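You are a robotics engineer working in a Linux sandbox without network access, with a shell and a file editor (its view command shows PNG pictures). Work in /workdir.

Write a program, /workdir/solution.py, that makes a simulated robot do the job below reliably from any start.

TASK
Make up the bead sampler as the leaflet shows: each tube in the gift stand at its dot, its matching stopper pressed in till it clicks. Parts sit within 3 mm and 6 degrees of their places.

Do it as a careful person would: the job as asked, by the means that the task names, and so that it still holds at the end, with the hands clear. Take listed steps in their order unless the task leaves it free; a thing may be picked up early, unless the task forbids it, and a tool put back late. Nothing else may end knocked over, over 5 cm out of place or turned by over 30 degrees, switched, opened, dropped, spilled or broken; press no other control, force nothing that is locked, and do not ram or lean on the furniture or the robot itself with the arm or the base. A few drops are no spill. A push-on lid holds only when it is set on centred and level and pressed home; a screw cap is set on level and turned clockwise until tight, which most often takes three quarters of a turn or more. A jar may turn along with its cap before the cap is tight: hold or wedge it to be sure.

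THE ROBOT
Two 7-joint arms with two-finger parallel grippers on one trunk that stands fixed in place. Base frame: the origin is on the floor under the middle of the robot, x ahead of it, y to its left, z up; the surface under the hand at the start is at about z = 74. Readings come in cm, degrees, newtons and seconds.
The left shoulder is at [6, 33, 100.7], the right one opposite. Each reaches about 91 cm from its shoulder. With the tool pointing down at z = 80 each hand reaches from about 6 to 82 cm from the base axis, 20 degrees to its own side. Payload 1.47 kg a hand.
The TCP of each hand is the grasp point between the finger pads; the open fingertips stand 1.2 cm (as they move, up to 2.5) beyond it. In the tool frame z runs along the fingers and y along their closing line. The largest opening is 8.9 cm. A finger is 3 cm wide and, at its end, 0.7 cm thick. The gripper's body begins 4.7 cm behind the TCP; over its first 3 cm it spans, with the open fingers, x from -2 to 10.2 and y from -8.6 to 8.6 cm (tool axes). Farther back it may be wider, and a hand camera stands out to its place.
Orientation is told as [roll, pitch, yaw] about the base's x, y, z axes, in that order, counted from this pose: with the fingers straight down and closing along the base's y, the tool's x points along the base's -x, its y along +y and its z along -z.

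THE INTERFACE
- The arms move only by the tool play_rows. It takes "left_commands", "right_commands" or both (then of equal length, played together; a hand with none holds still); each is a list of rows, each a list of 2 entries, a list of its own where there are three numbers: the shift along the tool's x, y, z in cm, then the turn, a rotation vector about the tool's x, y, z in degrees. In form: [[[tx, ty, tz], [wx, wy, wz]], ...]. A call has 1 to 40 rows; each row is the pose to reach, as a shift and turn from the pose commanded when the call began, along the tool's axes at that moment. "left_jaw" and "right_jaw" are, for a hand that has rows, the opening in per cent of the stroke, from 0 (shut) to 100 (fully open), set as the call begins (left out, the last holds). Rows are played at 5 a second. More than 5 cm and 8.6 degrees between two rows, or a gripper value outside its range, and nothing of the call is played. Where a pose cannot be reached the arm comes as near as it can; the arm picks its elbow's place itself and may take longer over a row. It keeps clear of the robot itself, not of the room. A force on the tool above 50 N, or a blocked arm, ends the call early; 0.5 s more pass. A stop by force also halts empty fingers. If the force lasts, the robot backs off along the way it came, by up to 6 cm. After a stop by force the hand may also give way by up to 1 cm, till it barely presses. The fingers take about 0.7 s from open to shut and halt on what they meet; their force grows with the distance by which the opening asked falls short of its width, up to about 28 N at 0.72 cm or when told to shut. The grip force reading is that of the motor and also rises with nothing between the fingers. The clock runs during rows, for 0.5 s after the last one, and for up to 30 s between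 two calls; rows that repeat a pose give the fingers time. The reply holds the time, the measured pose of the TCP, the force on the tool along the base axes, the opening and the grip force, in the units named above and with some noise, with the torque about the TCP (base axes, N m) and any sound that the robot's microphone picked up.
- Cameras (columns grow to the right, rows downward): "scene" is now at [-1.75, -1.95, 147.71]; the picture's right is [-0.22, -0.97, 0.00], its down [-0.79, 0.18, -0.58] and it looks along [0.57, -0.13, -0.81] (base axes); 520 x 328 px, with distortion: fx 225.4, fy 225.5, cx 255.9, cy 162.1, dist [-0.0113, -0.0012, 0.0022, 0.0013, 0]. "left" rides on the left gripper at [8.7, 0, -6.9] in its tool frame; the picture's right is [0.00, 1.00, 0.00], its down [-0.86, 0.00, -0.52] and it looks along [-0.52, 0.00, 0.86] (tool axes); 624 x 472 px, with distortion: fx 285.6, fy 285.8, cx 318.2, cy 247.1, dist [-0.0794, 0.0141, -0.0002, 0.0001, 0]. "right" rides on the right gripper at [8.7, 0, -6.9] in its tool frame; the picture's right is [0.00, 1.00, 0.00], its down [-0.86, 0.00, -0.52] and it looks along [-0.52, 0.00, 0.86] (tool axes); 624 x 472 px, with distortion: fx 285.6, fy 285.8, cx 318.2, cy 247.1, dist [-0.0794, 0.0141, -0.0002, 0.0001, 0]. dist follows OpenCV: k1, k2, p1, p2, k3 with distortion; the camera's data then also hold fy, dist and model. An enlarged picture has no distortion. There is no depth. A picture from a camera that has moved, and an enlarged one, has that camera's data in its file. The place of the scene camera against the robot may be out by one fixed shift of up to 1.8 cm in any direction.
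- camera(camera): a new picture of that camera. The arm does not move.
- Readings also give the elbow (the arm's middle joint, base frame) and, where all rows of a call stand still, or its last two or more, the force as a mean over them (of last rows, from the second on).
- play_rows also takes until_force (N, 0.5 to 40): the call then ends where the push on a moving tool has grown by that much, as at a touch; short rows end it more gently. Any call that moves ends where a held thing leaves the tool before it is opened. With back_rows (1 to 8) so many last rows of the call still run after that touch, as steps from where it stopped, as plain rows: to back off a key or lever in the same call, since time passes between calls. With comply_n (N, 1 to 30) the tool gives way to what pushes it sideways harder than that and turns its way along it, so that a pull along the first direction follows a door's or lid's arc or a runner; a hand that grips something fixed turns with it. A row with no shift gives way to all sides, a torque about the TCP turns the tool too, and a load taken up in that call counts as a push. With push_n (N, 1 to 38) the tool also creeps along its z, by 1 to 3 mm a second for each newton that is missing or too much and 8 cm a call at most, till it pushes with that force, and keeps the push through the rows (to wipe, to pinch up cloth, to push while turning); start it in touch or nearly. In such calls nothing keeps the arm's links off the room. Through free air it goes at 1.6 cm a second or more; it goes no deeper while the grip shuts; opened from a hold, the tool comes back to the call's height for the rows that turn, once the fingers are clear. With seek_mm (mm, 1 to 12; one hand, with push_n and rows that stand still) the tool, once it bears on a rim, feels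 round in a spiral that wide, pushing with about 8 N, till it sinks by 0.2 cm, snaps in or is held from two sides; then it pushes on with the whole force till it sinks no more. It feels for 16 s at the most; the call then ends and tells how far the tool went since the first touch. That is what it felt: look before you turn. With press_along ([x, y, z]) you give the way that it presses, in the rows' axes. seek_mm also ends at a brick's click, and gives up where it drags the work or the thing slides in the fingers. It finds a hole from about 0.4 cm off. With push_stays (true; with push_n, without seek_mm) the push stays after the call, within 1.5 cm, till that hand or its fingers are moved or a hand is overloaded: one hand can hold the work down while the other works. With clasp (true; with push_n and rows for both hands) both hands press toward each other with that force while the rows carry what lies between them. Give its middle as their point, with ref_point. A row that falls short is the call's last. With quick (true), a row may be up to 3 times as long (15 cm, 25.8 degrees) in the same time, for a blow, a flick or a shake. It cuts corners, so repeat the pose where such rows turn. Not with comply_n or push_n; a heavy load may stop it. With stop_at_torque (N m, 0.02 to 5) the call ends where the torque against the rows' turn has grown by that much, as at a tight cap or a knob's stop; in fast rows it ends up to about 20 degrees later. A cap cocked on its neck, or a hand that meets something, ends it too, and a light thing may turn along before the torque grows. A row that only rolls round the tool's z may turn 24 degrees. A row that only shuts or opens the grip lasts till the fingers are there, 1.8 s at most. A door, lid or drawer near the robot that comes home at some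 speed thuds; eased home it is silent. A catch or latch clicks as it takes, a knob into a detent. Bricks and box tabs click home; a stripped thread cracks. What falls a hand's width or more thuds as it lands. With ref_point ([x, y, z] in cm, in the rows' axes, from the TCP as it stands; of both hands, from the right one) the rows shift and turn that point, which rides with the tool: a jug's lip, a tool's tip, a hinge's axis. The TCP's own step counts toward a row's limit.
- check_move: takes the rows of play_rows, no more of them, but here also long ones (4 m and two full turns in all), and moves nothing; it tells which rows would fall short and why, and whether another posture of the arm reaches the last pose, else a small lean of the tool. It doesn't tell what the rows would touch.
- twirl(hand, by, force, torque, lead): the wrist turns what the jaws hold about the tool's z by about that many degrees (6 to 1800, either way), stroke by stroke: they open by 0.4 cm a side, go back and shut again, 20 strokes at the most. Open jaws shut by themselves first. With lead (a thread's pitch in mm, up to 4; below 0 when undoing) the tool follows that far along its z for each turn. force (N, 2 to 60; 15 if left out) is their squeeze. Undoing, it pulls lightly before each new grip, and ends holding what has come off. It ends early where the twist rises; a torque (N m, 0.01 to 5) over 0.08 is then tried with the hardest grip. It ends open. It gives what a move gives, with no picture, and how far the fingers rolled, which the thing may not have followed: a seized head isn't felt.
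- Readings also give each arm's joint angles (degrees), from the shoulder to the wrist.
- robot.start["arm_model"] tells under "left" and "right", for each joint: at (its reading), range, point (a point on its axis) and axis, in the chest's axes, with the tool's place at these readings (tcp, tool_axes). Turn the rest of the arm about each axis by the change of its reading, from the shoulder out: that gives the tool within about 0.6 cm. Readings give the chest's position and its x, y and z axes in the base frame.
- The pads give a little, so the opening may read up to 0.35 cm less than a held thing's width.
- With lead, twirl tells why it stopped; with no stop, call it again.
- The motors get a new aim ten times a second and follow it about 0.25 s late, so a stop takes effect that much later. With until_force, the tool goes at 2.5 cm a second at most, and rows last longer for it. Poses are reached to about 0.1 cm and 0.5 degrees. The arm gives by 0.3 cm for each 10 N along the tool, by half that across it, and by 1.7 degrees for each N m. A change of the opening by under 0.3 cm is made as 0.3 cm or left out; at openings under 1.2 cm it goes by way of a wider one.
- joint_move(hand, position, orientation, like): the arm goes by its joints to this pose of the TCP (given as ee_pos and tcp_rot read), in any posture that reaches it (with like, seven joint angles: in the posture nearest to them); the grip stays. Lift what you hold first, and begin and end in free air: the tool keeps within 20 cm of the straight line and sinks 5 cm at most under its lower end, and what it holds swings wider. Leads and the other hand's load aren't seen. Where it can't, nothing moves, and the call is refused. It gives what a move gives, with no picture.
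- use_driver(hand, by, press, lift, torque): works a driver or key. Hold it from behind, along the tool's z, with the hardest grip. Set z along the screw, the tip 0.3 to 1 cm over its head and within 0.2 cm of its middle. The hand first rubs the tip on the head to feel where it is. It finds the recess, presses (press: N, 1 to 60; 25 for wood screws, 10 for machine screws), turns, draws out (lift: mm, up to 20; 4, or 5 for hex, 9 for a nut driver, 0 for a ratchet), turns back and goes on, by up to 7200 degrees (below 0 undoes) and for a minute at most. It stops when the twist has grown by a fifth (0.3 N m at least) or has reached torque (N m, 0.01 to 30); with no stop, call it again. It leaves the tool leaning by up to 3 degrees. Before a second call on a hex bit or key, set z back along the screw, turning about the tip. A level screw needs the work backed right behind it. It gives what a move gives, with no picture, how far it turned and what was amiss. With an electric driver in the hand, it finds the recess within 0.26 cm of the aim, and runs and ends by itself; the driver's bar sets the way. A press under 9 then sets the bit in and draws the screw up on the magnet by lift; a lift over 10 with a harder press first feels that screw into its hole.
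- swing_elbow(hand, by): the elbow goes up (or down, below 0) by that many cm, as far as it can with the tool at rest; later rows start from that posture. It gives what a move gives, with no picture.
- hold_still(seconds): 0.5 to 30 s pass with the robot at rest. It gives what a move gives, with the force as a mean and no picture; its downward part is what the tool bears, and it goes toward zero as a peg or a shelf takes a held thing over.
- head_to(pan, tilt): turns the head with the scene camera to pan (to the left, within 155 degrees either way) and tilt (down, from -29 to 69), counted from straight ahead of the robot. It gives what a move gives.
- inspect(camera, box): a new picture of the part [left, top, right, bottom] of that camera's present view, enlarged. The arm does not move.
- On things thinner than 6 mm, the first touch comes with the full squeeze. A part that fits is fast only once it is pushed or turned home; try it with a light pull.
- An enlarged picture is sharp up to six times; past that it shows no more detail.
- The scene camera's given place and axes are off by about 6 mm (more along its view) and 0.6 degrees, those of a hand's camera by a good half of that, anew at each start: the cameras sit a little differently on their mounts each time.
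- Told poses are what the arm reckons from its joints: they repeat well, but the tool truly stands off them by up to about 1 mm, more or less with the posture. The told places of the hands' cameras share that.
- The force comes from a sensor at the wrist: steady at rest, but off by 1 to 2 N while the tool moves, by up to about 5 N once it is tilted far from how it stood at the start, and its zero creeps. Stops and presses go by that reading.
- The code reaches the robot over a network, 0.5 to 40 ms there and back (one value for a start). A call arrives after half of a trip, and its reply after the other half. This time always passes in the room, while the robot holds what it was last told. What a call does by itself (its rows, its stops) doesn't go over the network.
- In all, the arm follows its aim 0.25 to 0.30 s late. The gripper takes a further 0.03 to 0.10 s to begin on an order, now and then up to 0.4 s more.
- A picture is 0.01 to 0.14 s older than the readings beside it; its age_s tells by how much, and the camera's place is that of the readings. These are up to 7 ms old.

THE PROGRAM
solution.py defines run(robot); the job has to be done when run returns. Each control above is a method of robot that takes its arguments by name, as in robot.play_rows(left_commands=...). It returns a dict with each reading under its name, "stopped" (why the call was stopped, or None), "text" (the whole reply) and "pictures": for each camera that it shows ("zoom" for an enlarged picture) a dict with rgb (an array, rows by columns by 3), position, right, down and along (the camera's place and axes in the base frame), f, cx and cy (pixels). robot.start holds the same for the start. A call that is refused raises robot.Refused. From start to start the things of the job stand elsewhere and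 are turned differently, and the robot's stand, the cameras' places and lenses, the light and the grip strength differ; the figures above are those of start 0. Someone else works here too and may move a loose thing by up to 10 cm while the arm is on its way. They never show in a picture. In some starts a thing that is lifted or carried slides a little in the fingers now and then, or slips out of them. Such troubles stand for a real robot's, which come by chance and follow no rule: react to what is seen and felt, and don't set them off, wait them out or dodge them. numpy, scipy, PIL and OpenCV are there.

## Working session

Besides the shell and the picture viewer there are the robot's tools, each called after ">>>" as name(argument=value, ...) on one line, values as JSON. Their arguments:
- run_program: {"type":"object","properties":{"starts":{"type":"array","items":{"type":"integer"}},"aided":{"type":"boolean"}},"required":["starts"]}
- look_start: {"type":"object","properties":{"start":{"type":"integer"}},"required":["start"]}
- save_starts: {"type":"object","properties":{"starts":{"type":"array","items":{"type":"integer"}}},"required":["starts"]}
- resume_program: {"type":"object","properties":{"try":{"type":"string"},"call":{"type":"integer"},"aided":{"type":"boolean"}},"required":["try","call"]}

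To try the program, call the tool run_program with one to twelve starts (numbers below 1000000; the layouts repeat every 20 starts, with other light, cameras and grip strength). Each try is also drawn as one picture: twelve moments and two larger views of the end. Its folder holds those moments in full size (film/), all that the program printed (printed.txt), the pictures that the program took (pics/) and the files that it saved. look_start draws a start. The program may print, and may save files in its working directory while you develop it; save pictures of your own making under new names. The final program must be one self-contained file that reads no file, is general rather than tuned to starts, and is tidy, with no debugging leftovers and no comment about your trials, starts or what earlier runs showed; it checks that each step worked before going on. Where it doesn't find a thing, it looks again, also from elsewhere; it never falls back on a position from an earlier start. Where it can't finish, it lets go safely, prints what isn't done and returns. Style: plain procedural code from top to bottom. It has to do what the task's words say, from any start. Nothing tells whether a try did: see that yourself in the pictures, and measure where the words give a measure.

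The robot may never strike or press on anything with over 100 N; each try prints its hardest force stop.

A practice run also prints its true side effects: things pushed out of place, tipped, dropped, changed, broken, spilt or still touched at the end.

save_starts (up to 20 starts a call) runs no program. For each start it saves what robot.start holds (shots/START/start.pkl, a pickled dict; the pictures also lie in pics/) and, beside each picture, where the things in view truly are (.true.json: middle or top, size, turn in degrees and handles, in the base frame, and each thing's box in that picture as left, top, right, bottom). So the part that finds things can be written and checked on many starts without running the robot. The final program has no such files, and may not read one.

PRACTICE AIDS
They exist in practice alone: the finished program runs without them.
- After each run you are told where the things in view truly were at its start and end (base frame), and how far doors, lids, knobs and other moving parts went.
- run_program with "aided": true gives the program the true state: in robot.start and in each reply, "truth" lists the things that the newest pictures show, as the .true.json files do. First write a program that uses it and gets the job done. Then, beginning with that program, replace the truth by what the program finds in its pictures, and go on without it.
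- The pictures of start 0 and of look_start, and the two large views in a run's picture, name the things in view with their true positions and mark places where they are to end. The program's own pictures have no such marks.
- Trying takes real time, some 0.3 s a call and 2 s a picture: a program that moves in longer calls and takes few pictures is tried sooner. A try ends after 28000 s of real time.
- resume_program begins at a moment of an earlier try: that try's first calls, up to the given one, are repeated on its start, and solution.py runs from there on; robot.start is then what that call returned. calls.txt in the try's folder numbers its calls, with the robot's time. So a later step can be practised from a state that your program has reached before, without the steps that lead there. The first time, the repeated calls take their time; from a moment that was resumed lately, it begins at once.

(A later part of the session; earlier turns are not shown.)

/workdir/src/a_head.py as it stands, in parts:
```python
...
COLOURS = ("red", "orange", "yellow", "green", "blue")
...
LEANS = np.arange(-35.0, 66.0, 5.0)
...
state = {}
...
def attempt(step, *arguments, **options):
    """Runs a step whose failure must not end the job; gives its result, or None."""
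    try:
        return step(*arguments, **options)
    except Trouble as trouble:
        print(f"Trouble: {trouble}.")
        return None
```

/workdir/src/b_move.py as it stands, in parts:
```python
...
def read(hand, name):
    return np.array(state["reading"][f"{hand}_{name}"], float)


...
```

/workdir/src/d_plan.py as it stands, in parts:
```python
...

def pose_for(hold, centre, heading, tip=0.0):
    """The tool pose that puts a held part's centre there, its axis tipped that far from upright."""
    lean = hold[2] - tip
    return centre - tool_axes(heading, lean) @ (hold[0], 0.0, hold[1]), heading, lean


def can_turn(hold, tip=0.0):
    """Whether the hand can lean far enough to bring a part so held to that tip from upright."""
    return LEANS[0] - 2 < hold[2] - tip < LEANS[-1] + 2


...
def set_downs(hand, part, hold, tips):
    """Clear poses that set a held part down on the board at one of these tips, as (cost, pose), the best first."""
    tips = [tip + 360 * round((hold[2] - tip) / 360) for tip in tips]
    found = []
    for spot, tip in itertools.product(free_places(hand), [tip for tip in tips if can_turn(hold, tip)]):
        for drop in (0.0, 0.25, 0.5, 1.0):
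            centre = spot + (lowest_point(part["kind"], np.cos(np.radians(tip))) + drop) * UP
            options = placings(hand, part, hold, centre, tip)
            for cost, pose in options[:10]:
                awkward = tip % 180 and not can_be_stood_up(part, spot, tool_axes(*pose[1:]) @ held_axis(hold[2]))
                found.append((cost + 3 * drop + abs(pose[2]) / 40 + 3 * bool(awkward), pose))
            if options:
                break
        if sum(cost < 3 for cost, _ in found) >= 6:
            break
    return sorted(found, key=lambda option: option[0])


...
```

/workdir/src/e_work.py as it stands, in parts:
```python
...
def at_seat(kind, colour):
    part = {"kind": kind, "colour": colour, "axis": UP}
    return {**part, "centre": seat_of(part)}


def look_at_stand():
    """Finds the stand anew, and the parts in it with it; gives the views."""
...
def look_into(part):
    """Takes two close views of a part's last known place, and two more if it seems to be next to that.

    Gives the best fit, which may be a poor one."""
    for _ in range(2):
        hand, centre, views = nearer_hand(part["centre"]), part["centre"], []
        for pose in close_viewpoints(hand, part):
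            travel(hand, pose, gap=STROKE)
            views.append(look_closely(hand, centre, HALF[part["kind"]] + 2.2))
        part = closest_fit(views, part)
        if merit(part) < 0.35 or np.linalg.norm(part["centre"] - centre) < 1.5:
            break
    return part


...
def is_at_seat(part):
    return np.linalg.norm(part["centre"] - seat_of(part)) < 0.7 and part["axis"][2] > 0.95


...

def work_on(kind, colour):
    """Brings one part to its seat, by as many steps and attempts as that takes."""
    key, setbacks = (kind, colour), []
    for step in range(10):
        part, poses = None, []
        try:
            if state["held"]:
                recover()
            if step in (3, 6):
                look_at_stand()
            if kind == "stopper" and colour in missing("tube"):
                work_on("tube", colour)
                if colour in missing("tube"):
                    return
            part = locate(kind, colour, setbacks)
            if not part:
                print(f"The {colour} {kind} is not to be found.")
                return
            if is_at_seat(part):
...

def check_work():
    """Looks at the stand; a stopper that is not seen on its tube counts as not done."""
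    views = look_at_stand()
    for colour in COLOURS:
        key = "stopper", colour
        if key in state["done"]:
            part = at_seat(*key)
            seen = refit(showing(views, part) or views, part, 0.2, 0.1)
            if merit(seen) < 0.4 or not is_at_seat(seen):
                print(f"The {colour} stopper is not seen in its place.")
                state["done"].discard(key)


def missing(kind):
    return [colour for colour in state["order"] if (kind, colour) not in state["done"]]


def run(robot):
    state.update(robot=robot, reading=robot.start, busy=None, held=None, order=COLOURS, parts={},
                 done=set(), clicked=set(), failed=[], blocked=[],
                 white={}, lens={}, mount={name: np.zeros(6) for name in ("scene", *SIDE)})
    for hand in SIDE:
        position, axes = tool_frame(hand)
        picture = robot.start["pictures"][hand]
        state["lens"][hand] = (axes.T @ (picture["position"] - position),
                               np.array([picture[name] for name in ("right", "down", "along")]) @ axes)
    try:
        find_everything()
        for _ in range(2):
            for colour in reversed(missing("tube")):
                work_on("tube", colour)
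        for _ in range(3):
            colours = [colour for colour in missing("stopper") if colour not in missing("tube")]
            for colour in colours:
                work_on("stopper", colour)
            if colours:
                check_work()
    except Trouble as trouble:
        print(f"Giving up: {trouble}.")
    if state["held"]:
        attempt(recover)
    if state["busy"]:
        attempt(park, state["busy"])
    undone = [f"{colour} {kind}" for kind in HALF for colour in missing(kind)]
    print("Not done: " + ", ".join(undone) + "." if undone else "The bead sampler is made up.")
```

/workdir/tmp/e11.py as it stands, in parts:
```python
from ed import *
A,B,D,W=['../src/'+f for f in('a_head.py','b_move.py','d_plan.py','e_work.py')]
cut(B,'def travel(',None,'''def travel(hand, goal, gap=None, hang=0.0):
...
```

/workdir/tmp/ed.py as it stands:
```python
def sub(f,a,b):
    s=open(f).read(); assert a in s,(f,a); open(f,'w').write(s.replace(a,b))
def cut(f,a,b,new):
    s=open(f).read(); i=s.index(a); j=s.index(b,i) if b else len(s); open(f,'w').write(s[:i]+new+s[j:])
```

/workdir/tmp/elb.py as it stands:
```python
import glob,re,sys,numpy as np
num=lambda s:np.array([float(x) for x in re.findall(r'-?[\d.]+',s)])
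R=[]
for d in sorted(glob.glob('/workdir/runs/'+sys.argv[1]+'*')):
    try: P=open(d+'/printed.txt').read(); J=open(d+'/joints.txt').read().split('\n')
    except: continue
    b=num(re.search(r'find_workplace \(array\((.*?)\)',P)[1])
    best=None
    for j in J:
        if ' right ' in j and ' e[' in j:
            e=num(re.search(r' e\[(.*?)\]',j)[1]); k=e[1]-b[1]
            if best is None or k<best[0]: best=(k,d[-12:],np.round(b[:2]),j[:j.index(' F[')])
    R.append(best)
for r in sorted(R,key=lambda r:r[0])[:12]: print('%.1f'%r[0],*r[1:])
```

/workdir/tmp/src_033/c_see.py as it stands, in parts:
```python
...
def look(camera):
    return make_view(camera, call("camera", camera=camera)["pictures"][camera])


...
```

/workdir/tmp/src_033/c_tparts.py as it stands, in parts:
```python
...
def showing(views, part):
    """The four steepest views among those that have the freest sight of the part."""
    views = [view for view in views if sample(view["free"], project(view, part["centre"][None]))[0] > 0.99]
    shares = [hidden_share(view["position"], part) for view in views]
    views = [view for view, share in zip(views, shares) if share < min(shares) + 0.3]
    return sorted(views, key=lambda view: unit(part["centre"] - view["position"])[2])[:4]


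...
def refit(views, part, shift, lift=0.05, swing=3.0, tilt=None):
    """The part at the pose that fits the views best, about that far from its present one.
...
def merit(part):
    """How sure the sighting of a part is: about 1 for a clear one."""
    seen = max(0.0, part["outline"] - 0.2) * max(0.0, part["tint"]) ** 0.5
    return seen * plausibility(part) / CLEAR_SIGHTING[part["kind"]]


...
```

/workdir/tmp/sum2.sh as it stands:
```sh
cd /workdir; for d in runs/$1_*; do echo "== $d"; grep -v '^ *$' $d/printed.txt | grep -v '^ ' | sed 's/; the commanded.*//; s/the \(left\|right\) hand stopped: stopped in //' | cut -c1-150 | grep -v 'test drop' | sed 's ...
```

>>> run_program(starts=[264,266,272,283], aided=true)

```text
start 264: the program ran to its end; ended at 911 s after 534 calls; force stops 0; side effects: none; picture: runs/040_start264/film.png
truly, at the start (base frame, cm): red bead tube middle [61.5, 16.5, 79.2], turned -90.0 degrees; orange bead tube middle [47.4, 17.5, 78.9], turned 162.0 degrees; yellow bead tube middle [45.0, 12.7, 78.9], turned 53.0 degrees; green bead tube middle [58.9, 8.1, 78.9], turned -17.0 degrees; blue bead tube middle [64.3, 26.5, 78.9], turned 93.0 degrees; red stopper middle [46.9, -35.2, 76.2], turned -76.0 degrees; orange stopper middle [60.7, -26.3, 76.2], turned 85.0 degrees; yellow stopper middle [57.0, -30.0, 76.2], turned -90.0 degrees; green stopper middle [59.3, -39.2, 76.2], turned -32.0 degrees; blue stopper middle [47.9, -22.9, 76.2], turned -70.0 degrees; walnut gift stand middle [57.5, -7.0, 77.0], turned -90.0 degrees; cream project board middle [55.0, -7.0, 75.8], turned -90.0 degrees; leaflet middle [87.3, -6.2, 87.3], turned -89.0 degrees
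truly, at the end (base frame, cm): red bead tube middle [58.0, 1.4, 79.7], turned -90.0 degrees; orange bead tube middle [58.0, -2.8, 79.7], turned 162.0 degrees; yellow bead tube middle [58.0, -7.0, 79.7], turned 53.0 degrees; green bead tube middle [58.0, -11.2, 79.7], turned -11.0 degrees; blue bead tube middle [58.0, -15.4, 79.7], turned -176.0 degrees; red stopper middle [58.0, 1.4, 83.7], turned -171.0 degrees; orange stopper middle [58.0, -2.8, 83.7], turned 85.0 degrees; yellow stopper middle [58.0, -7.0, 83.7], turned -89.0 degrees; green stopper middle [58.0, -11.2, 83.7], turned -172.0 degrees; blue stopper middle [58.0, -15.4, 83.7], turned -70.0 degrees

start 266: the program ran to its end; ended at 2160 s after 1096 calls; force stops 0; side effects: none; picture: runs/040_start266/film.png
truly, at the start (base frame, cm): red bead tube middle [71.5, 16.5, 79.2], turned -90.0 degrees; orange bead tube middle [52.2, 15.9, 78.9], turned 124.0 degrees; yellow bead tube middle [56.4, 9.3, 78.9], turned 71.0 degrees; green bead tube middle [67.8, 9.6, 78.9], turned 28.0 degrees; blue bead tube middle [71.5, 22.0, 79.2], turned -90.0 degrees; red stopper middle [54.3, -33.9, 76.2], turned 142.0 degrees; orange stopper middle [67.8, -21.8, 76.2], turned -109.0 degrees; yellow stopper middle [67.0, -30.0, 76.2], turned -90.0 degrees; green stopper middle [69.5, -42.7, 75.0], turned -12.0 degrees; blue stopper middle [59.4, -17.8, 76.2], turned -102.0 degrees; walnut gift stand middle [67.5, -7.0, 77.0], turned -90.0 degrees; cream project board middle [65.0, -7.0, 75.8], turned -90.0 degrees
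truly, at the end (base frame, cm): red bead tube middle [67.8, 1.3, 79.7], turned -125.0 degrees; orange bead tube middle [67.8, -3.0, 79.7], turned 148.0 degrees; yellow bead tube middle [67.7, -7.2, 79.7], turned -128.0 degrees; green bead tube middle [67.7, -11.4, 79.7], turned 4.0 degrees; blue bead tube middle [67.6, -15.5, 79.7], turned -90.0 degrees; red stopper middle [67.8, 1.3, 83.7], turned -119.0 degrees; orange stopper middle [67.8, -3.0, 83.7], turned -109.0 degrees; yellow stopper middle [67.7, -7.2, 83.7], turned -66.0 degrees; green stopper middle [67.7, -11.4, 83.7], turned -63.0 degrees; blue stopper middle [67.6, -15.5, 83.7], turned -56.0 degrees

start 272: the program ran to its end; ended at 4742 s after 2459 calls; force stops 1, the hardest at 50 N; side effects: none; picture: runs/040_start272/film.png
truly, at the start (base frame, cm): red bead tube middle [51.5, 16.5, 79.2], turned -90.0 degrees; orange bead tube middle [42.6, 24.9, 78.9], turned -111.0 degrees; yellow bead tube middle [33.2, 13.0, 78.9], turned -120.0 degrees; green bead tube middle [51.5, 11.0, 79.2], turned -90.0 degrees; blue bead tube middle [51.1, 26.1, 78.9], turned -87.0 degrees; red stopper middle [36.6, -35.3, 76.2], turned 123.0 degrees; orange stopper middle [51.0, -25.0, 76.2], turned -90.0 degrees; yellow stopper middle [47.0, -30.0, 76.2], turned -90.0 degrees; green stopper middle [54.1, -36.0, 76.2], turned -157.0 degrees; blue stopper middle [33.7, -27.8, 76.2], turned -54.0 degrees; walnut gift stand middle [47.5, -7.0, 77.0], turned -90.0 degrees; cream project board middle [45.0, -7.0, 75.8], turned -90.0 degrees; leaflet middle [74.6, -17.8, 87.3], turned -92.0 degrees
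truly, at the end (base frame, cm): red bead tube middle [47.9, 1.5, 79.7], turned -146.0 degrees; orange bead tube middle [47.9, -2.8, 79.7], turned 131.0 degrees; yellow bead tube middle [47.9, -7.0, 79.7], turned -122.0 degrees; green bead tube middle [47.9, -11.1, 79.7], turned -80.0 degrees; blue bead tube middle [40.6, -25.8, 76.3], turned -142.0 degrees; red stopper middle [47.9, 1.5, 83.7], turned -166.0 degrees; orange stopper middle [47.9, -2.8, 83.7], turned -52.0 degrees; yellow stopper middle [47.9, -7.0, 83.7], turned -89.0 degrees; green stopper middle [47.9, -11.1, 83.7], turned 154.0 degrees; blue stopper middle [37.3, -25.8, 76.2], turned -71.0 degrees

start 283: the program ran to its end; ended at 902 s after 541 calls; force stops 0; side effects: none; picture: runs/040_start283/film.png
truly, at the start (base frame, cm): red bead tube middle [51.5, 21.5, 79.2], turned -90.0 degrees; orange bead tube middle [33.8, 26.8, 78.9], turned 175.0 degrees; yellow bead tube middle [32.5, 21.0, 78.9], turned 11.0 degrees; green bead tube middle [51.5, 16.0, 79.2], turned -90.0 degrees; blue bead tube middle [53.8, 30.3, 78.9], turned -100.0 degrees; red stopper middle [34.4, -27.7, 76.2], turned 0.0 degrees; orange stopper middle [51.0, -20.0, 76.2], turned -90.0 degrees; yellow stopper middle [47.0, -25.0, 76.2], turned -90.0 degrees; green stopper middle [49.1, -33.5, 76.2], turned -80.0 degrees; blue stopper middle [37.4, -12.5, 76.2], turned 79.0 degrees; walnut gift stand middle [47.5, -2.0, 77.0], turned -90.0 degrees; cream project board middle [45.0, -2.0, 75.8], turned -90.0 degrees; leaflet middle [71.8, -13.5, 87.3], turned -89.0 degrees
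truly, at the end (base frame, cm): red bead tube middle [47.9, 6.4, 79.7], turned -91.0 degrees; orange bead tube middle [47.9, 2.2, 79.7], turned 174.0 degrees; yellow bead tube middle [47.9, -2.0, 79.7], turned -13.0 degrees; green bead tube middle [47.8, -6.2, 79.7], turned -91.0 degrees; blue bead tube middle [47.8, -10.4, 79.7], turned 63.0 degrees; red stopper middle [47.9, 6.4, 83.7], turned 0.0 degrees; orange stopper middle [47.9, 2.2, 83.7], turned -99.0 degrees; yellow stopper middle [47.9, -2.0, 83.7], turned -76.0 degrees; green stopper middle [47.8, -6.2, 83.7], turned 98.0 degrees; blue stopper middle [47.8, -10.4, 83.7], turned 80.0 degrees
```

```bash
cd /workdir; sh tmp/sum2.sh 040 | cut -c1-1200; python3 tmp/elb.py 040 | head -1
```

```text
== runs/040_start264
 1 d:blue tube; 1 FS 2.2; 1 d:green tube; 1 FAKE; 1 red stopper: row 14 (right hand): the held thing left the tool; 1 FAKE; 1 d:green stopper; 1 TOOK the blue tube out; 1 blue stopper: its opening is not to be seen.; 1 Trouble: the hand touched something on its way down.; 1 bead sampler is made up.; 1 cpu 154 mem 461;
== runs/040_start266
 1 d:blue tube; 1 d:green tube; 1 FS 2.2; 1 green tube: row 22 (right hand): the held thing left the tool; 1 FAKE; 1 d:yellow tube; 1 yellow tube: row 9 (right hand): the held thing left the tool; 1 FS 2.2; 1 d:orange tube; 1 d:red tube; 1 d:red stopper; 1 FS 2.7; 1 d:yellow stopper; 1 FS 2.4; 1 FAKE; 1 d:green stopper; 1 FS 2.6; 1 TOOK the blue tube out; 1 d:blue stopper; 1 FS 2.4; 1 blue stopper: it is no longer where it was.; 1 blue stopper: the hand touched something on its way down.; 1 Trouble: row 3 (right hand): the held thing left the tool; 1 blue stopper: it is no longer where it was.; 2 blue stopper: the hand touched something on its way down.; 1 blue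 stopper: its opening is not to be seen.; 1 FS 2.2; 1 bead sampler is made up.; 1 cpu 396 mem 459;
== runs/040_start272
 1 d:blue tube; 1 FS 2.2; 1 blue tube: row 4 (left hand): the held thing left the tool; 1 blue tube: row 7 (left hand): the held thing left the tool; 1 blue tube: row 5 (left hand): the held thing left the tool; 1 FAKE; 1 d:orange tube; 1 FS 2.2; 1 d:red tube; 1 d:red stopper; 1 FS 2.1; 1 d:orange stopper; 1 FS 2.7; 1 d:yellow stopper; 1 FAKE; 1 d:green stopper; 1 green stopper: row 16 (right hand): the force on the tool passed its limit at 50 N; 1 FS 2.4; 1 d:blue stopper; 2 blue stopper: it is no longer where it was.; 27 blue stopper: the hand touched something on its way down.; 1 Not done: blue stopper.; 1 cpu 1168 mem 490;
== runs/040_start283
 1 d:blue tube; 1 FS 2.2; 1 FAKE; 1 yellow tube: row 9 (left hand): the held thing left the tool; 1 FS 7.5; 1 orange stopper: it is not between the fingers.; 1 FAKE; 1 d:green stopper; 1 TOOK the blue tube out; 1 blue stopper: its opening is not to be seen.; 1 Trouble: the hand touched something on its way down.; 1 bead sampler is made up.; 1 cpu 137 mem 463;
-38.1 040_start272 [45. -7.] #656 play_ right n23 ([ 37.86 -21.68  81.99], -89.74, 96.47) j[ -32.   40.    7.  134.   64.   95. -173.] e[ 26. -45. 120.]
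```

```bash
cd /workdir/runs; grep -m1 -B9 -A1 'passed its limit' 040_start272/printed.txt | cut -c1-420; n=$(grep -m1 -o '#[0-9]* stop play_rows.*50 N' 040_start272/printed.txt | cut -d' ' -f1); grep -A2 -B3 "^$n " 040_start272/joints.txt | cut -c1-170; grep -B14 'DROP.*stopper.*blue' 040_start272/printed.txt | cut -c1-170 | head -16
```

```text
  #644 1136s look_into green stopper [ 39.49 -13.29  76.12] ax[-0. -0. -1.] o0.77 t0.97 m0.96 TRUE ([39.4, -13.3, 76.2], 180) [3.7]
  #644 1136s plan_to_seat None [8.3]
  #645 1136s plan_to_turn (right, ([ 39.49 -13.29  77.87], -45.00, 0.00), ([ 37.2  -21.48  78.  ], -90.00, 0.00)) [12.7]
  #647 1165s lower False [-0.02  0.03  0.04] F[ 0.1 -0.4  0.1] [0.0]
  #648 1165s refit pick_up green stopper [ 39.47 -13.27  76.13] ax[-0. -0. -1.] o0.75 t0.97 m0.93 [0.1]
  #650 1169s lower False [-0.01 -0.03  0.03] F[ 0.1 -0.4 -0.3] [0.0]
  #651 1169s fit_hold [   0.02    1.78 -179.9 ] -> [  0.14   1.65 178.37] y-0.03 o0.83 [0.2]
  #654 1178s lower False [-0.03  0.05  0.05] F[ 0.2 -0.4 -0.3] [0.0]
  #655 1178s fit_hold [   0.02    1.78 -179.9 ] -> [  0.03   1.69 179.39] y-0.03 o0.83 [0.2]
      #656 stop play_rows stopped in row 16 (right hand): the force on the tool passed its limit at 50 N (the readings are from after the stop); the commanded pose is now the measured one
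      #656 MOVE ([ 37.17 -21.43  82.05], -89.80, 0.20) [  2.4 -11.2  18.7 156.    6.5  34.7 -74.7] -> ['([ 37.2  -21.47  79.11], -90.00, 359.29)'] got ([ 37.86 -21.68  81.99], -89.74, 96.47) [174.4  83.5  84.7] [ -31.8   39.8    7.2  134.4   63.9   94.9 -173.1] [ 25.69 -44.51 119.92] 
#652 play_ right n4 ([ 39.46 -13.3   77.91], -45.00, 0.10) j[  14.    7.   16.  146.   -4.   28. -102.] e[ 14. -30. 129.] F[ 0.3 -0.6  0. ] g2.36
#653 play_ right n12 ([ 37.17 -21.56  90.93], -89.90, 0.20) j[  3. -24.  17. 149.   8.  54. -77.] e[ -1. -32. 130.] F[ 0.1 -0.4 -0.2] g2.36
#654 play_ right n19 ([ 37.17 -21.43  82.05], -89.80, 0.20) j[  2. -11.  19. 156.   6.  35. -75.] e[  5. -31. 130.] F[ 0.2 -0.4 -0.3] g2.36
#656 play_ right n23 ([ 37.86 -21.68  81.99], -89.74, 96.47) j[ -32.   40.    7.  134.   64.   95. -173.] e[ 26. -45. 120.] F[0.5 1.7 1.9] g2.36
#657 play_ right n4 ([ 37.68 -21.69  90.95], -89.74, 96.67) j[ -34.   22.    8.  142.   66.  101. -164.] e[ 20. -41. 126.] F[-0.1 -0.1  0.3] g2.36
#658 play_ right n15 ([ 40.   -42.05 109.96], -90.10, -0.10) j[ -39.  -26.   18.  118.    8.   86. -113.] e[  1. -27. 129.] F[ 0.2 -0.4 -0.3] g2.36
  #774 1411s find_stand (array([47.64, -6.99,  0.21]), 'roygb') [0.6]
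  #782 1427s look_into blue tube [ 47.93 -15.32  79.79] ax[0. 0. 1.] o0.85 t0.85 m1.82 TRUE ([48.0, -15.4, 79.7], 0) [0.6]
  #783 1427s plan_to_turn (right, ([ 47.93 -15.32  83.39], -255.00, 0.00), ([ 37.2  -21.48  82.45], -90.00, 0.00)) [4.2]
  #786 1441s lower False [ 0.    0.01 -0.08] F[-0.1 -0.4  0. ] [0.0]
  #787 1441s refit pick_up blue tube [ 47.98 -15.36  79.8 ] ax[0. 0. 1.] o0.89 t0.81 m1.89 [0.2]
  #789 1445s lower False [ 0.03 -0.02 -0.01] F[ 0.1 -0.2 -0.2] [0.0]
  #790 1445s fit_hold [-0.04  3.59  0.2 ] -> [-0.01  3.58  0.39] y0.00 o0.79 [0.3]
  #794 1456s lower True [0.02 0.04 3.67] F[ 0.4 -0.5 -0.4] [0.0]
  #800 1465s look_into blue stopper [ 33.75 -27.69  76.26] ax[0. 0. 1.] o0.79 t0.98 m1.00 TRUE ([33.7, -27.8, 76.2], 0) [0.7]
  #801 1465s plan_to_seat (right, ([ 33.75 -27.69  78.51], -90.00, 0.00), ([ 48.07 -15.39  85.9 ], -90.00, 0.00)) [2.8]
  #803 1473s lower False [-0.04  0.    0.01] F[ 0.  -0.4 -0.2] [0.0]
  #804 1473s refit pick_up blue stopper [ 33.75 -27.7   76.27] ax[0. 0. 1.] o0.77 t0.98 m0.98 [0.1]
  #806 1478s lower False [-0.    0.02 -0.03] F[ 0.1 -0.4 -0.2] [0.0]
  #807 1478s fit_hold [-0.03  2.22  0.3 ] -> [0.   2.21 0.51] y-0.03 o0.80 [0.3]
DROP ('stopper', 'blue') [ 37.6  -24.58  88.69]
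```

```bash
cd /workdir/tmp; cat > e12.py <<'E'
from ed import *
A,B,D,W=['../src/'+f for f in('a_head.py','b_move.py','d_plan.py','e_work.py')]
sub(D,'''def pose_for(hold,''','''def lean_for(hold, tip):
    return (hold[2] - tip + 180) % 360 - 180


def pose_for(hold,''')
sub(D,'    lean = hold[2] - tip\n','    lean = lean_for(hold, tip)\n')
sub(D,'LEANS[0] - 2 < hold[2] - tip < LEANS[-1] + 2','LEANS[0] - 2 < lean_for(hold, tip) < LEANS[-1] + 2')
sub(D,'''    tips = [tip + 360 * round((hold[2] - tip) / 360) for tip in tips]
''','')
cut(W,'def check_work():','def missing','')
sub(W,'def work_on(','''def check_work():
    """Looks at the stand; a tube or stopper that is not seen in its seat counts as not done."""
    views = look_at_stand()
    for colour in COLOURS:
        key = "tube" if colour in missing("stopper") else "stopper", colour
        if key in state["done"]:
            part = at_seat(*key)
            seen = refit(showing(views, part) or views, part, 0.2, 0.1)
            if merit(seen) < 0.4 or not is_at_seat(seen):
                print(f"The {colour} {key[0]} needs a closer look.")
                state["done"].discard(key)


def work_on(''')
sub(W,'''            if step in (3, 6):
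                look_at_stand()
''','''            if step in (3, 6):
                check_work()
''')
cut(W,'def missing(','def run(','')
sub(W,'def check_work():','''def missing(kind):
    return [colour for colour in state["order"] if (kind, colour) not in state["done"]]


def check_work():''')
sub(W,'''        for _ in range(2):
            for colour in reversed(missing("tube")):
                work_on("tube", colour)
        for _ in range(3):
            colours = [colour for colour in missing("stopper") if colour not in missing("tube")]
            for colour in colours:
                work_on("stopper", colour)
            if colours:
                check_work()
''','''        for kind, way in (("tube", -1), ("stopper", 1)):
            for rounds_left in (2, 1, 0):
                for colour in missing(kind)[::way]:
                    work_on(kind, colour)
                if rounds_left:
                    attempt(check_work)
                if not missing(kind):
                    break
''')
E
python3 e12.py; cd ..; sed -n '/^def advance/,$p' src/e_work.py
```

```text
def advance(part, poses, patient):
    """Takes the part to its seat, or else a step towards that; poses gets the grasp and the placing."""
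    planner, hand, *poses[:] = best_plan(part, patient)
    if planner is plan_to_shift:
        pick_up_anyhow(hand, part, poses[0])
    else:
        pick_up(hand, part, poses[0])
    if planner is plan_to_seat:
        seat_part(hand, poses[1])
    else:
        set_down(hand, poses[1], by_sight=planner is plan_to_turn)
        state["failed"].append(poses[1])


def missing(kind):
    return [colour for colour in state["order"] if (kind, colour) not in state["done"]]


def check_work():
    """Looks at the stand; a tube or stopper that is not seen in its seat counts as not done."""
    views = look_at_stand()
    for colour in COLOURS:
        key = "tube" if colour in missing("stopper") else "stopper", colour
        if key in state["done"]:
            part = at_seat(*key)
            seen = refit(showing(views, part) or views, part, 0.2, 0.1)
            if merit(seen) < 0.4 or not is_at_seat(seen):
                print(f"The {colour} {key[0]} needs a closer look.")
                state["done"].discard(key)


def work_on(kind, colour):
    """Brings one part to its seat, by as many steps and attempts as that takes."""
    key, setbacks = (kind, colour), []
    for step in range(10):
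        part, poses = None, []
        try:
            if state["held"]:
                recover()
            if step in (3, 6):
                check_work()
            if kind == "stopper" and colour in missing("tube"):
                work_on("tube", colour)
                if colour in missing("tube"):
                    return
            part = locate(kind, colour, setbacks)
            if not part:
                print(f"The {colour} {kind} is not to be found.")
                return
            if is_at_seat(part):
                if kind == "stopper" and key not in state["clicked"]:
                    press_with_fingertips(part)
                state["done"].add(key)
            else:
                state["clicked"].discard(key)
                advance(part, poses, step < 6)
            if key in state["done"]:
                return
        except Trouble as trouble:
            print(f"The {colour} {kind}: {trouble}.")
            setbacks += [part["centre"]] if part and not state["held"] else []
            state["failed"] += poses if state["held"] and holds(state["busy"]) else poses[:1]
            attempt(recover)


def run(robot):
    state.update(robot=robot, reading=robot.start, busy=None, held=None, order=COLOURS, parts={},
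                 done=set(), clicked=set(), failed=[], blocked=[],
                 white={}, lens={}, mount={name: np.zeros(6) for name in ("scene", *SIDE)})
    for hand in SIDE:
        position, axes = tool_frame(hand)
        picture = robot.start["pictures"][hand]
        state["lens"][hand] = (axes.T @ (picture["position"] - position),
                               np.array([picture[name] for name in ("right", "down", "along")]) @ axes)
    try:
        find_everything()
        for kind, way in (("tube", -1), ("stopper", 1)):
            for rounds_left in (2, 1, 0):
                for colour in missing(kind)[::way]:
                    work_on(kind, colour)
                if rounds_left:
                    attempt(check_work)
                if not missing(kind):
                    break
    except Trouble as trouble:
        print(f"Giving up: {trouble}.")
    if state["held"]:
        attempt(recover)
    if state["busy"]:
        attempt(park, state["busy"])
    undone = [f"{colour} {kind}" for kind in HALF for colour in missing(kind)]
    print("Not done: " + ", ".join(undone) + "." if undone else "The bead sampler is made up.")
```

```bash
cd /workdir; cat build.sh; wc -l src/*.py; sh build.sh; python3 -c "import ast;ast.parse(open('solution.py').read())"; cat src/a_head.py src/b_move.py
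```

```text
cd /workdir; if [ "$1" = final ]; then cat src/[a-e]_*.py > solution.py; else cat src/[a-e]_*.py src/z_dev.py $@ > solution.py; fi; python3 -c "import ast;ast.parse(open('solution.py').read())"; python3 -m pyflakes solution.py 2>/dev/null
   95 src/a_head.py
  111 src/aided.py
  200 src/b_move.py
  317 src/c_see.py
  332 src/c_tparts.py
  334 src/d_plan.py
  541 src/e_work.py
   71 src/z_dev.py
 2001 total
"""Bead sampler: five tubes into the gift stand at their dots, then a stopper into each.

Lengths are in cm and angles in degrees. A tool pose is (position, heading, lean): the
closing line is always level, and a positive lean lifts the hand's camera. A part is a
dict with its kind, colour, centre and axis (from its foot to its top).
"""
import itertools

import cv2
import numpy as np
from scipy.ndimage import gaussian_filter
from scipy.optimize import least_squares
from scipy.spatial.transform import Rotation

COLOURS = ("red", "orange", "yellow", "green", "blue")
SIDE = {"left": 1, "right": -1}
UP = np.array([0.0, 0.0, 1.0])

# The table and the tube holders, in the frame of the board.
TABLE_Z = 74.0
TABLE_SPAN = ((-22.0, 34.0), (-60.0, 60.0))
BOARD_Z = TABLE_Z + 1.2
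BOARD_HALF = (15.0, 34.0)
HOLDERS = ((6.5, 18.0), (6.5, 23.5), (6.5, 29.0), (-2.0, 20.75), (-2.0, 26.25))
HOLDER_Z = BOARD_Z + 2.4

# The stand, in its own frame: x from the dots to the holes, y along the row.
STAND_Z = BOARD_Z + 3.6
HOLE_FLOOR_Z = BOARD_Z + 0.8
ROW = 4.2 * np.arange(2.0, -3.0, -1.0)
HOLE_X, HOLE_RADIUS = 0.4, 1.18
DOT_X, DOT_Z, DOT_RADIUS = -2.8, BOARD_Z + 1.42, 0.7

# The parts, along their axes from their centres.
HALF = {"tube": 3.75, "stopper": 1.05}
WIDTH = {"tube": 2.2, "stopper": 2.4}
GRIP_AT = {"tube": 2.4, "stopper": 0.45}
MOUTH_Z = HOLE_FLOOR_Z + 2 * HALF["tube"]
SEAT_Z = {"tube": HOLE_FLOOR_Z + HALF["tube"], "stopper": MOUTH_Z + 0.15}

# Their outlines. Rims: height, radius, and the slopes of the normals of the faces that meet there.
# Walls and coloured bodies: from, to, radius.
RIMS = {"tube": ((3.75, 1.11, 0, 90), (3.75, 0.92, 90, 180), (3.46, 1.11, -90, 0), (3.46, 0.92, 180, 270),
                 (-3.65, 1.06, -90, 0), (-3.52, 0.89, -90, 0)),
        "stopper": ((1.05, 1.1, 45, 90), (0.92, 1.19, 0, 45), (-0.15, 1.2, -90, 0), (-1.05, 0.77, -90, -25))}
WALLS = {"tube": ((-3.65, 3.46, 1.08),), "stopper": ((-0.15, 0.92, 1.2), (-0.85, -0.15, 0.88))}
BODIES = {"tube": ((-3.52, 2.0, 0.9),), "stopper": ((-0.15, 1.0, 1.19), (-1.03, -0.15, 0.84))}
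COLLAR = (3.46, 3.75, 1.11)

LEAFLET_HALF, LEAFLET_HEIGHT, LEAFLET_SLOPE = 21.0, 26.5, 0.36
WALL_ASIDE = 56.0

# Per colour: its range of hues, and its least saturation and brightness. The dots are as the stoppers.
HUES = {"tube": {"red": (-28, 8, 0.18, 0.15), "orange": (11, 29, 0.28, 0.42), "yellow": (43, 70, 0.24, 0.4),
                 "green": (105, 165, 0.1, 0.1), "blue": (205, 250, 0.12, 0.1)},
        "stopper": {"red": (-14, 9, 0.42, 0.1), "orange": (17, 39, 0.44, 0.25), "yellow": (45, 80, 0.42, 0.25),
                    "green": (105, 165, 0.36, 0.07), "blue": (205, 250, 0.42, 0.07)}}
EDGE_SEEN = 0.1
CLEAR_SIGHTING = {"tube": 0.33, "stopper": 0.58}

# The arms.
UPPER_ARM, FOREARM, FOREARM_KINK, WRIST_OFFSET, FLANGE_BACK = 29.8, 35.1, 12.0, 7.6, 24.7
STROKE = 8.9
STILL = [[[0, 0, 0], [0, 0, 0]]]
CLEAR_Z = MOUTH_Z + 3.5
PARK = {"left": (30.0, 42.0, 104.0), "right": (40.0, -42.0, 110.0)}

LEANS = np.arange(-35.0, 66.0, 5.0)
TOPPLING = 108.0
# Where on the pads a part may be held (the tool's x and z), and what speaks against it.
PAD_SPOTS = {"tube": ((0, 1.2, 0), (0, 1.6, 0.4), (0, 2.0, 0.8), (0.5, 1.6, 1.0), (-0.5, 1.6, 1.0), (0.6, 2.0, 1.5),
                      (-0.6, 2.0, 1.5)),
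             "stopper": ((0, 1.8, 0), (0, 2.0, 0.2), (0, 2.2, 0.5), (0.35, 2.2, 0.9), (-0.35, 2.2, 0.9),
                         (0.7, 2.2, 1.5), (-0.7, 2.2, 1.5), (0.7, 1.8, 1.5), (-0.7, 1.8, 1.5))}
# Looks over a hand's half of the board: ahead of its middle, to the hand's side, heading.
SURVEY = ((-6, 6, 20), (-8, 24, 25), (-2, 20, 80), (-4, 32, 130))
WIDER_SURVEY = ((-2, 42, 70), (-18, 36, 30), (-20, 12, 20), (6, 10, 100))
# Shifts of the aim (length, azimuth), where a part lands on the rim of its opening.
NUDGES = ([(0.0, 0), (0.08, 180)] + [(0.16, azimuth) for azimuth in (120, 240, 0, 180, 60, 300)]
          + [(0.3, azimuth) for azimuth in (150, 270, 30, 210, 90, 330)])

state = {}


class Trouble(Exception):
    """A step did not work out; the caller looks again and retries."""


def attempt(step, *arguments, **options):
    """Runs a step whose failure must not end the job; gives its result, or None."""
    try:
        return step(*arguments, **options)
    except Trouble as trouble:
        print(f"Trouble: {trouble}.")
        return None


# ---------------------------------------------------------------- moving

def turn(axis, degrees):
    return Rotation.from_euler(axis, degrees, degrees=True).as_matrix()


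def unit(vector):
    return vector / np.linalg.norm(vector)


def tool_axes(heading, lean):
    return turn("z", heading) @ np.diag([-1.0, 1.0, -1.0]) @ turn("y", lean)


def call(name, **arguments):
    """Runs one control and keeps its readings."""
    try:
        reply = getattr(state["robot"], name)(**arguments)
    except state["robot"].Refused as refusal:
        raise Trouble(f"{name} was refused: {refusal}")
    if "left_ee_pos" in reply:
        state["reading"] = reply
    return reply


def read(hand, name):
    return np.array(state["reading"][f"{hand}_{name}"], float)


def tool_frame(hand):
    return read(hand, "ee_pos"), turn("xyz", read(hand, "tcp_rot")) @ tool_axes(0, 0)


def tool_pose(hand):
    """The measured pose, with the heading counted as the wrist is really wound."""
    position, axes = tool_frame(hand)
    heading = np.degrees(np.arctan2(-axes[0, 1], axes[1, 1]))
    wound = bearing(hand, position) + SIDE[hand] * (read(hand, "joint angles")[6] + 180)
    heading += 360 * round((wound - heading) / 360)
    return position, heading, np.degrees(np.arctan2(axes[2, 0], -axes[2, 2]))


def shoulder(hand):
    return np.array(state["robot"].start["arm_model"][hand]["point"][0]) + state["reading"]["chest position"]


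def bearing(hand, position):
    away = position - shoulder(hand)
    return np.degrees(np.arctan2(away[1], away[0]))


def raised(pose, height):
    return pose[0] + height * UP, pose[1], pose[2]


def between(start, end, step, turn_step):
    """Evenly spaced poses after start, up to end."""
    swing = np.hypot(end[1] - start[1], end[2] - start[2])
    count = int(max(np.linalg.norm(end[0] - start[0]) / step, swing / turn_step)) + 1
    return [tuple(a + (b - a) * k / count for a, b in zip(start, end)) for k in range(1, count + 1)]


def as_rows(hand, poses):
    """The poses as rows; a turn goes on counting past half a circle."""
    position, axes = tool_frame(hand)
    rows, last = [], np.zeros(3)
    for pose in poses:
        spin = Rotation.from_matrix(axes.T @ tool_axes(*pose[1:])).as_rotvec(degrees=True)
        last = min(spin, spin - 360 * unit(spin + 1e-9), key=lambda option: np.linalg.norm(option - last))
        rows.append([(axes.T @ (pose[0] - position)).tolist(), last.tolist()])
    return rows


def play(hand, rows, gap=None, **options):
    if gap is not None:
        options[f"{hand}_jaw"] = min(100.0, 100.0 * gap / STROKE)
    return call("play_rows", **{f"{hand}_commands": rows}, **options)


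def move(hand, *goals, gap=None, step=3.5):
    """Moves through free air by way of the goals and checks that the hand got there."""
    for way in (goals, goals[-1:]):
        poses = []
        for start, end in zip((tool_pose(hand),) + way, way):
            poses += between(start, end, step, 7.5)
        for first in range(0, len(poses), 22):
            chunk = poses[first:first + 22]
            reply = play(hand, as_rows(hand, chunk + chunk[-1:]), gap)
            if reply["stopped"]:
                raise Trouble(f"the {hand} hand stopped: {reply['stopped']}")
        position, heading, lean = tool_pose(hand)
        miss = np.linalg.norm(position - goals[-1][0])
        if miss < 0.6 and np.hypot(heading - goals[-1][1], lean - goals[-1][2]) < 3:
            return
        if miss > 3:
            break
    raise Trouble(f"the {hand} hand fell short of its pose")


def lower(hand, goal, force, step=0.25):
    """Moves gently to the goal; tells whether a touch ended the move."""
    poses = between(tool_pose(hand), goal, step, 2.0)
    for first in range(0, len(poses), 39):
        chunk = poses[first:first + 39]
        if play(hand, as_rows(hand, chunk + chunk[-1:]), until_force=force)["stopped"]:
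            return True
    return False


def retreat(gap):
    """How far the fingertips draw back as they open to that gap."""
    return 1.3 * (max(0.0, gap - 2.6) / (STROKE - 2.6)) ** 2


def set_fingers(hand, gap):
    play(hand, STILL * 4, gap)
    return float(read(hand, "finger_gap"))


def route(hand, start, end, hang=0.0):
    """The easiest way from one pose to another, high over all parts; hang is a load's reach below the TCP.

    It keeps the wrist from the shoulder, where the elbow would swing out."""
    first, last = (raised(pose, max(0.0, CLEAR_Z + max(hang, 3.0) - pose[0][2])) for pose in (start, end))
    ways = [[first, last]]
    for most in (25.0, 0.0):
        righted = [(*pose[:2], np.clip(pose[2], -most, most)) for pose in (first, last)]
        ways += [[first, righted[0], last], [first, righted[1], last], [first, *righted, last]]

    def effort(way):
        poses = [pose for leg in zip(way, way[1:]) for pose in between(*leg, 12.0, 15.0)]
        strains = [strain(hand, pose) for pose in poses]
        cramp = ramp(min(arm_posture(hand, pose)[0] for pose in poses), 34.0, 22.0)
        worst = max(3.0 if value is None else value for value in strains)
        return worst + strains.count(None) + cramp + 0.15 * len(way)

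    return min(ways, key=effort) + [end]


def can_follow(hand, goals):
    """Asks the robot whether the arm gets through these poses from where it is."""
    poses = []
    for start, end in zip([tool_pose(hand)] + goals, goals):
        poses += between(start, end, 60.0, 50.0)
    try:
        return "would fall short" not in call("check_move", **{f"{hand}_commands": as_rows(hand, poses)})["text"]
    except Trouble:
        return False


def raise_elbow(hand):
    """Raises an elbow that has crept outward, if the hand is clear of the parts."""
    if abs(read(hand, "joint angles")[2]) > 35 and read(hand, "ee_pos")[2] > CLEAR_Z:
        attempt(call, "swing_elbow", hand=hand, by=15)


def lift(hand, height):
    """Lifts the tool straight up to that height, however it is turned."""
    position, axes = tool_frame(hand)
    if position[2] < height - 0.5:
        shifts = np.linspace(0, height - position[2], int((height - position[2]) / 2.5) + 2)[1:, None] * (UP @ axes)
        reply = play(hand, [[shift, [0, 0, 0]] for shift in shifts.tolist()])
        if reply["stopped"]:
            raise Trouble(f"the {hand} hand stopped: {reply['stopped']}")


def park(hand):
    """Takes the hand out of the way, into a posture with the elbow high and away from the wall and its shelf."""
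    position, heading, hang = np.array(PARK[hand]), SIDE[hand] * 90.0, hang_of(state["held"])
    if state["busy"] == hand:
        attempt(travel, hand, (position, heading, 0.0), hang=hang)
    lift(hand, CLEAR_Z + 7.5 + hang)
    raise_elbow(hand)
    towards = -SIDE[hand] * bearing(hand, position)
    reply = call("joint_move", hand=hand, position=position.tolist(), orientation=[0.0, 0.0, heading],
                 like=[towards, -40.0, 0.0, 145.0, 0.0, 75.0, towards - 90.0])
    if reply["stopped"]:
        raise Trouble(f"the {hand} hand stopped: {reply['stopped']}")
    if not state["held"]:
        state["busy"] = None


def take_turn(hand):
    """Only one hand is over the board at a time."""
    if state["busy"] not in (None, hand):
        attempt(park, state["busy"])
    state["busy"] = hand
    raise_elbow(hand)


def travel(hand, goal, gap=None, hang=0.0):
    """Goes to the goal high over all parts, and feels its way down to it; notes where something is in the way."""
    take_turn(hand)
    way = route(hand, tool_pose(hand), goal, hang)[:-1]
    move(hand, *way, gap=gap)
    if way[-1][0][2] > goal[0][2] and lower(hand, goal, 5.0, 0.5):
        state["blocked"].append(goal[0])
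        raise Trouble("the hand touched something on its way down")
```

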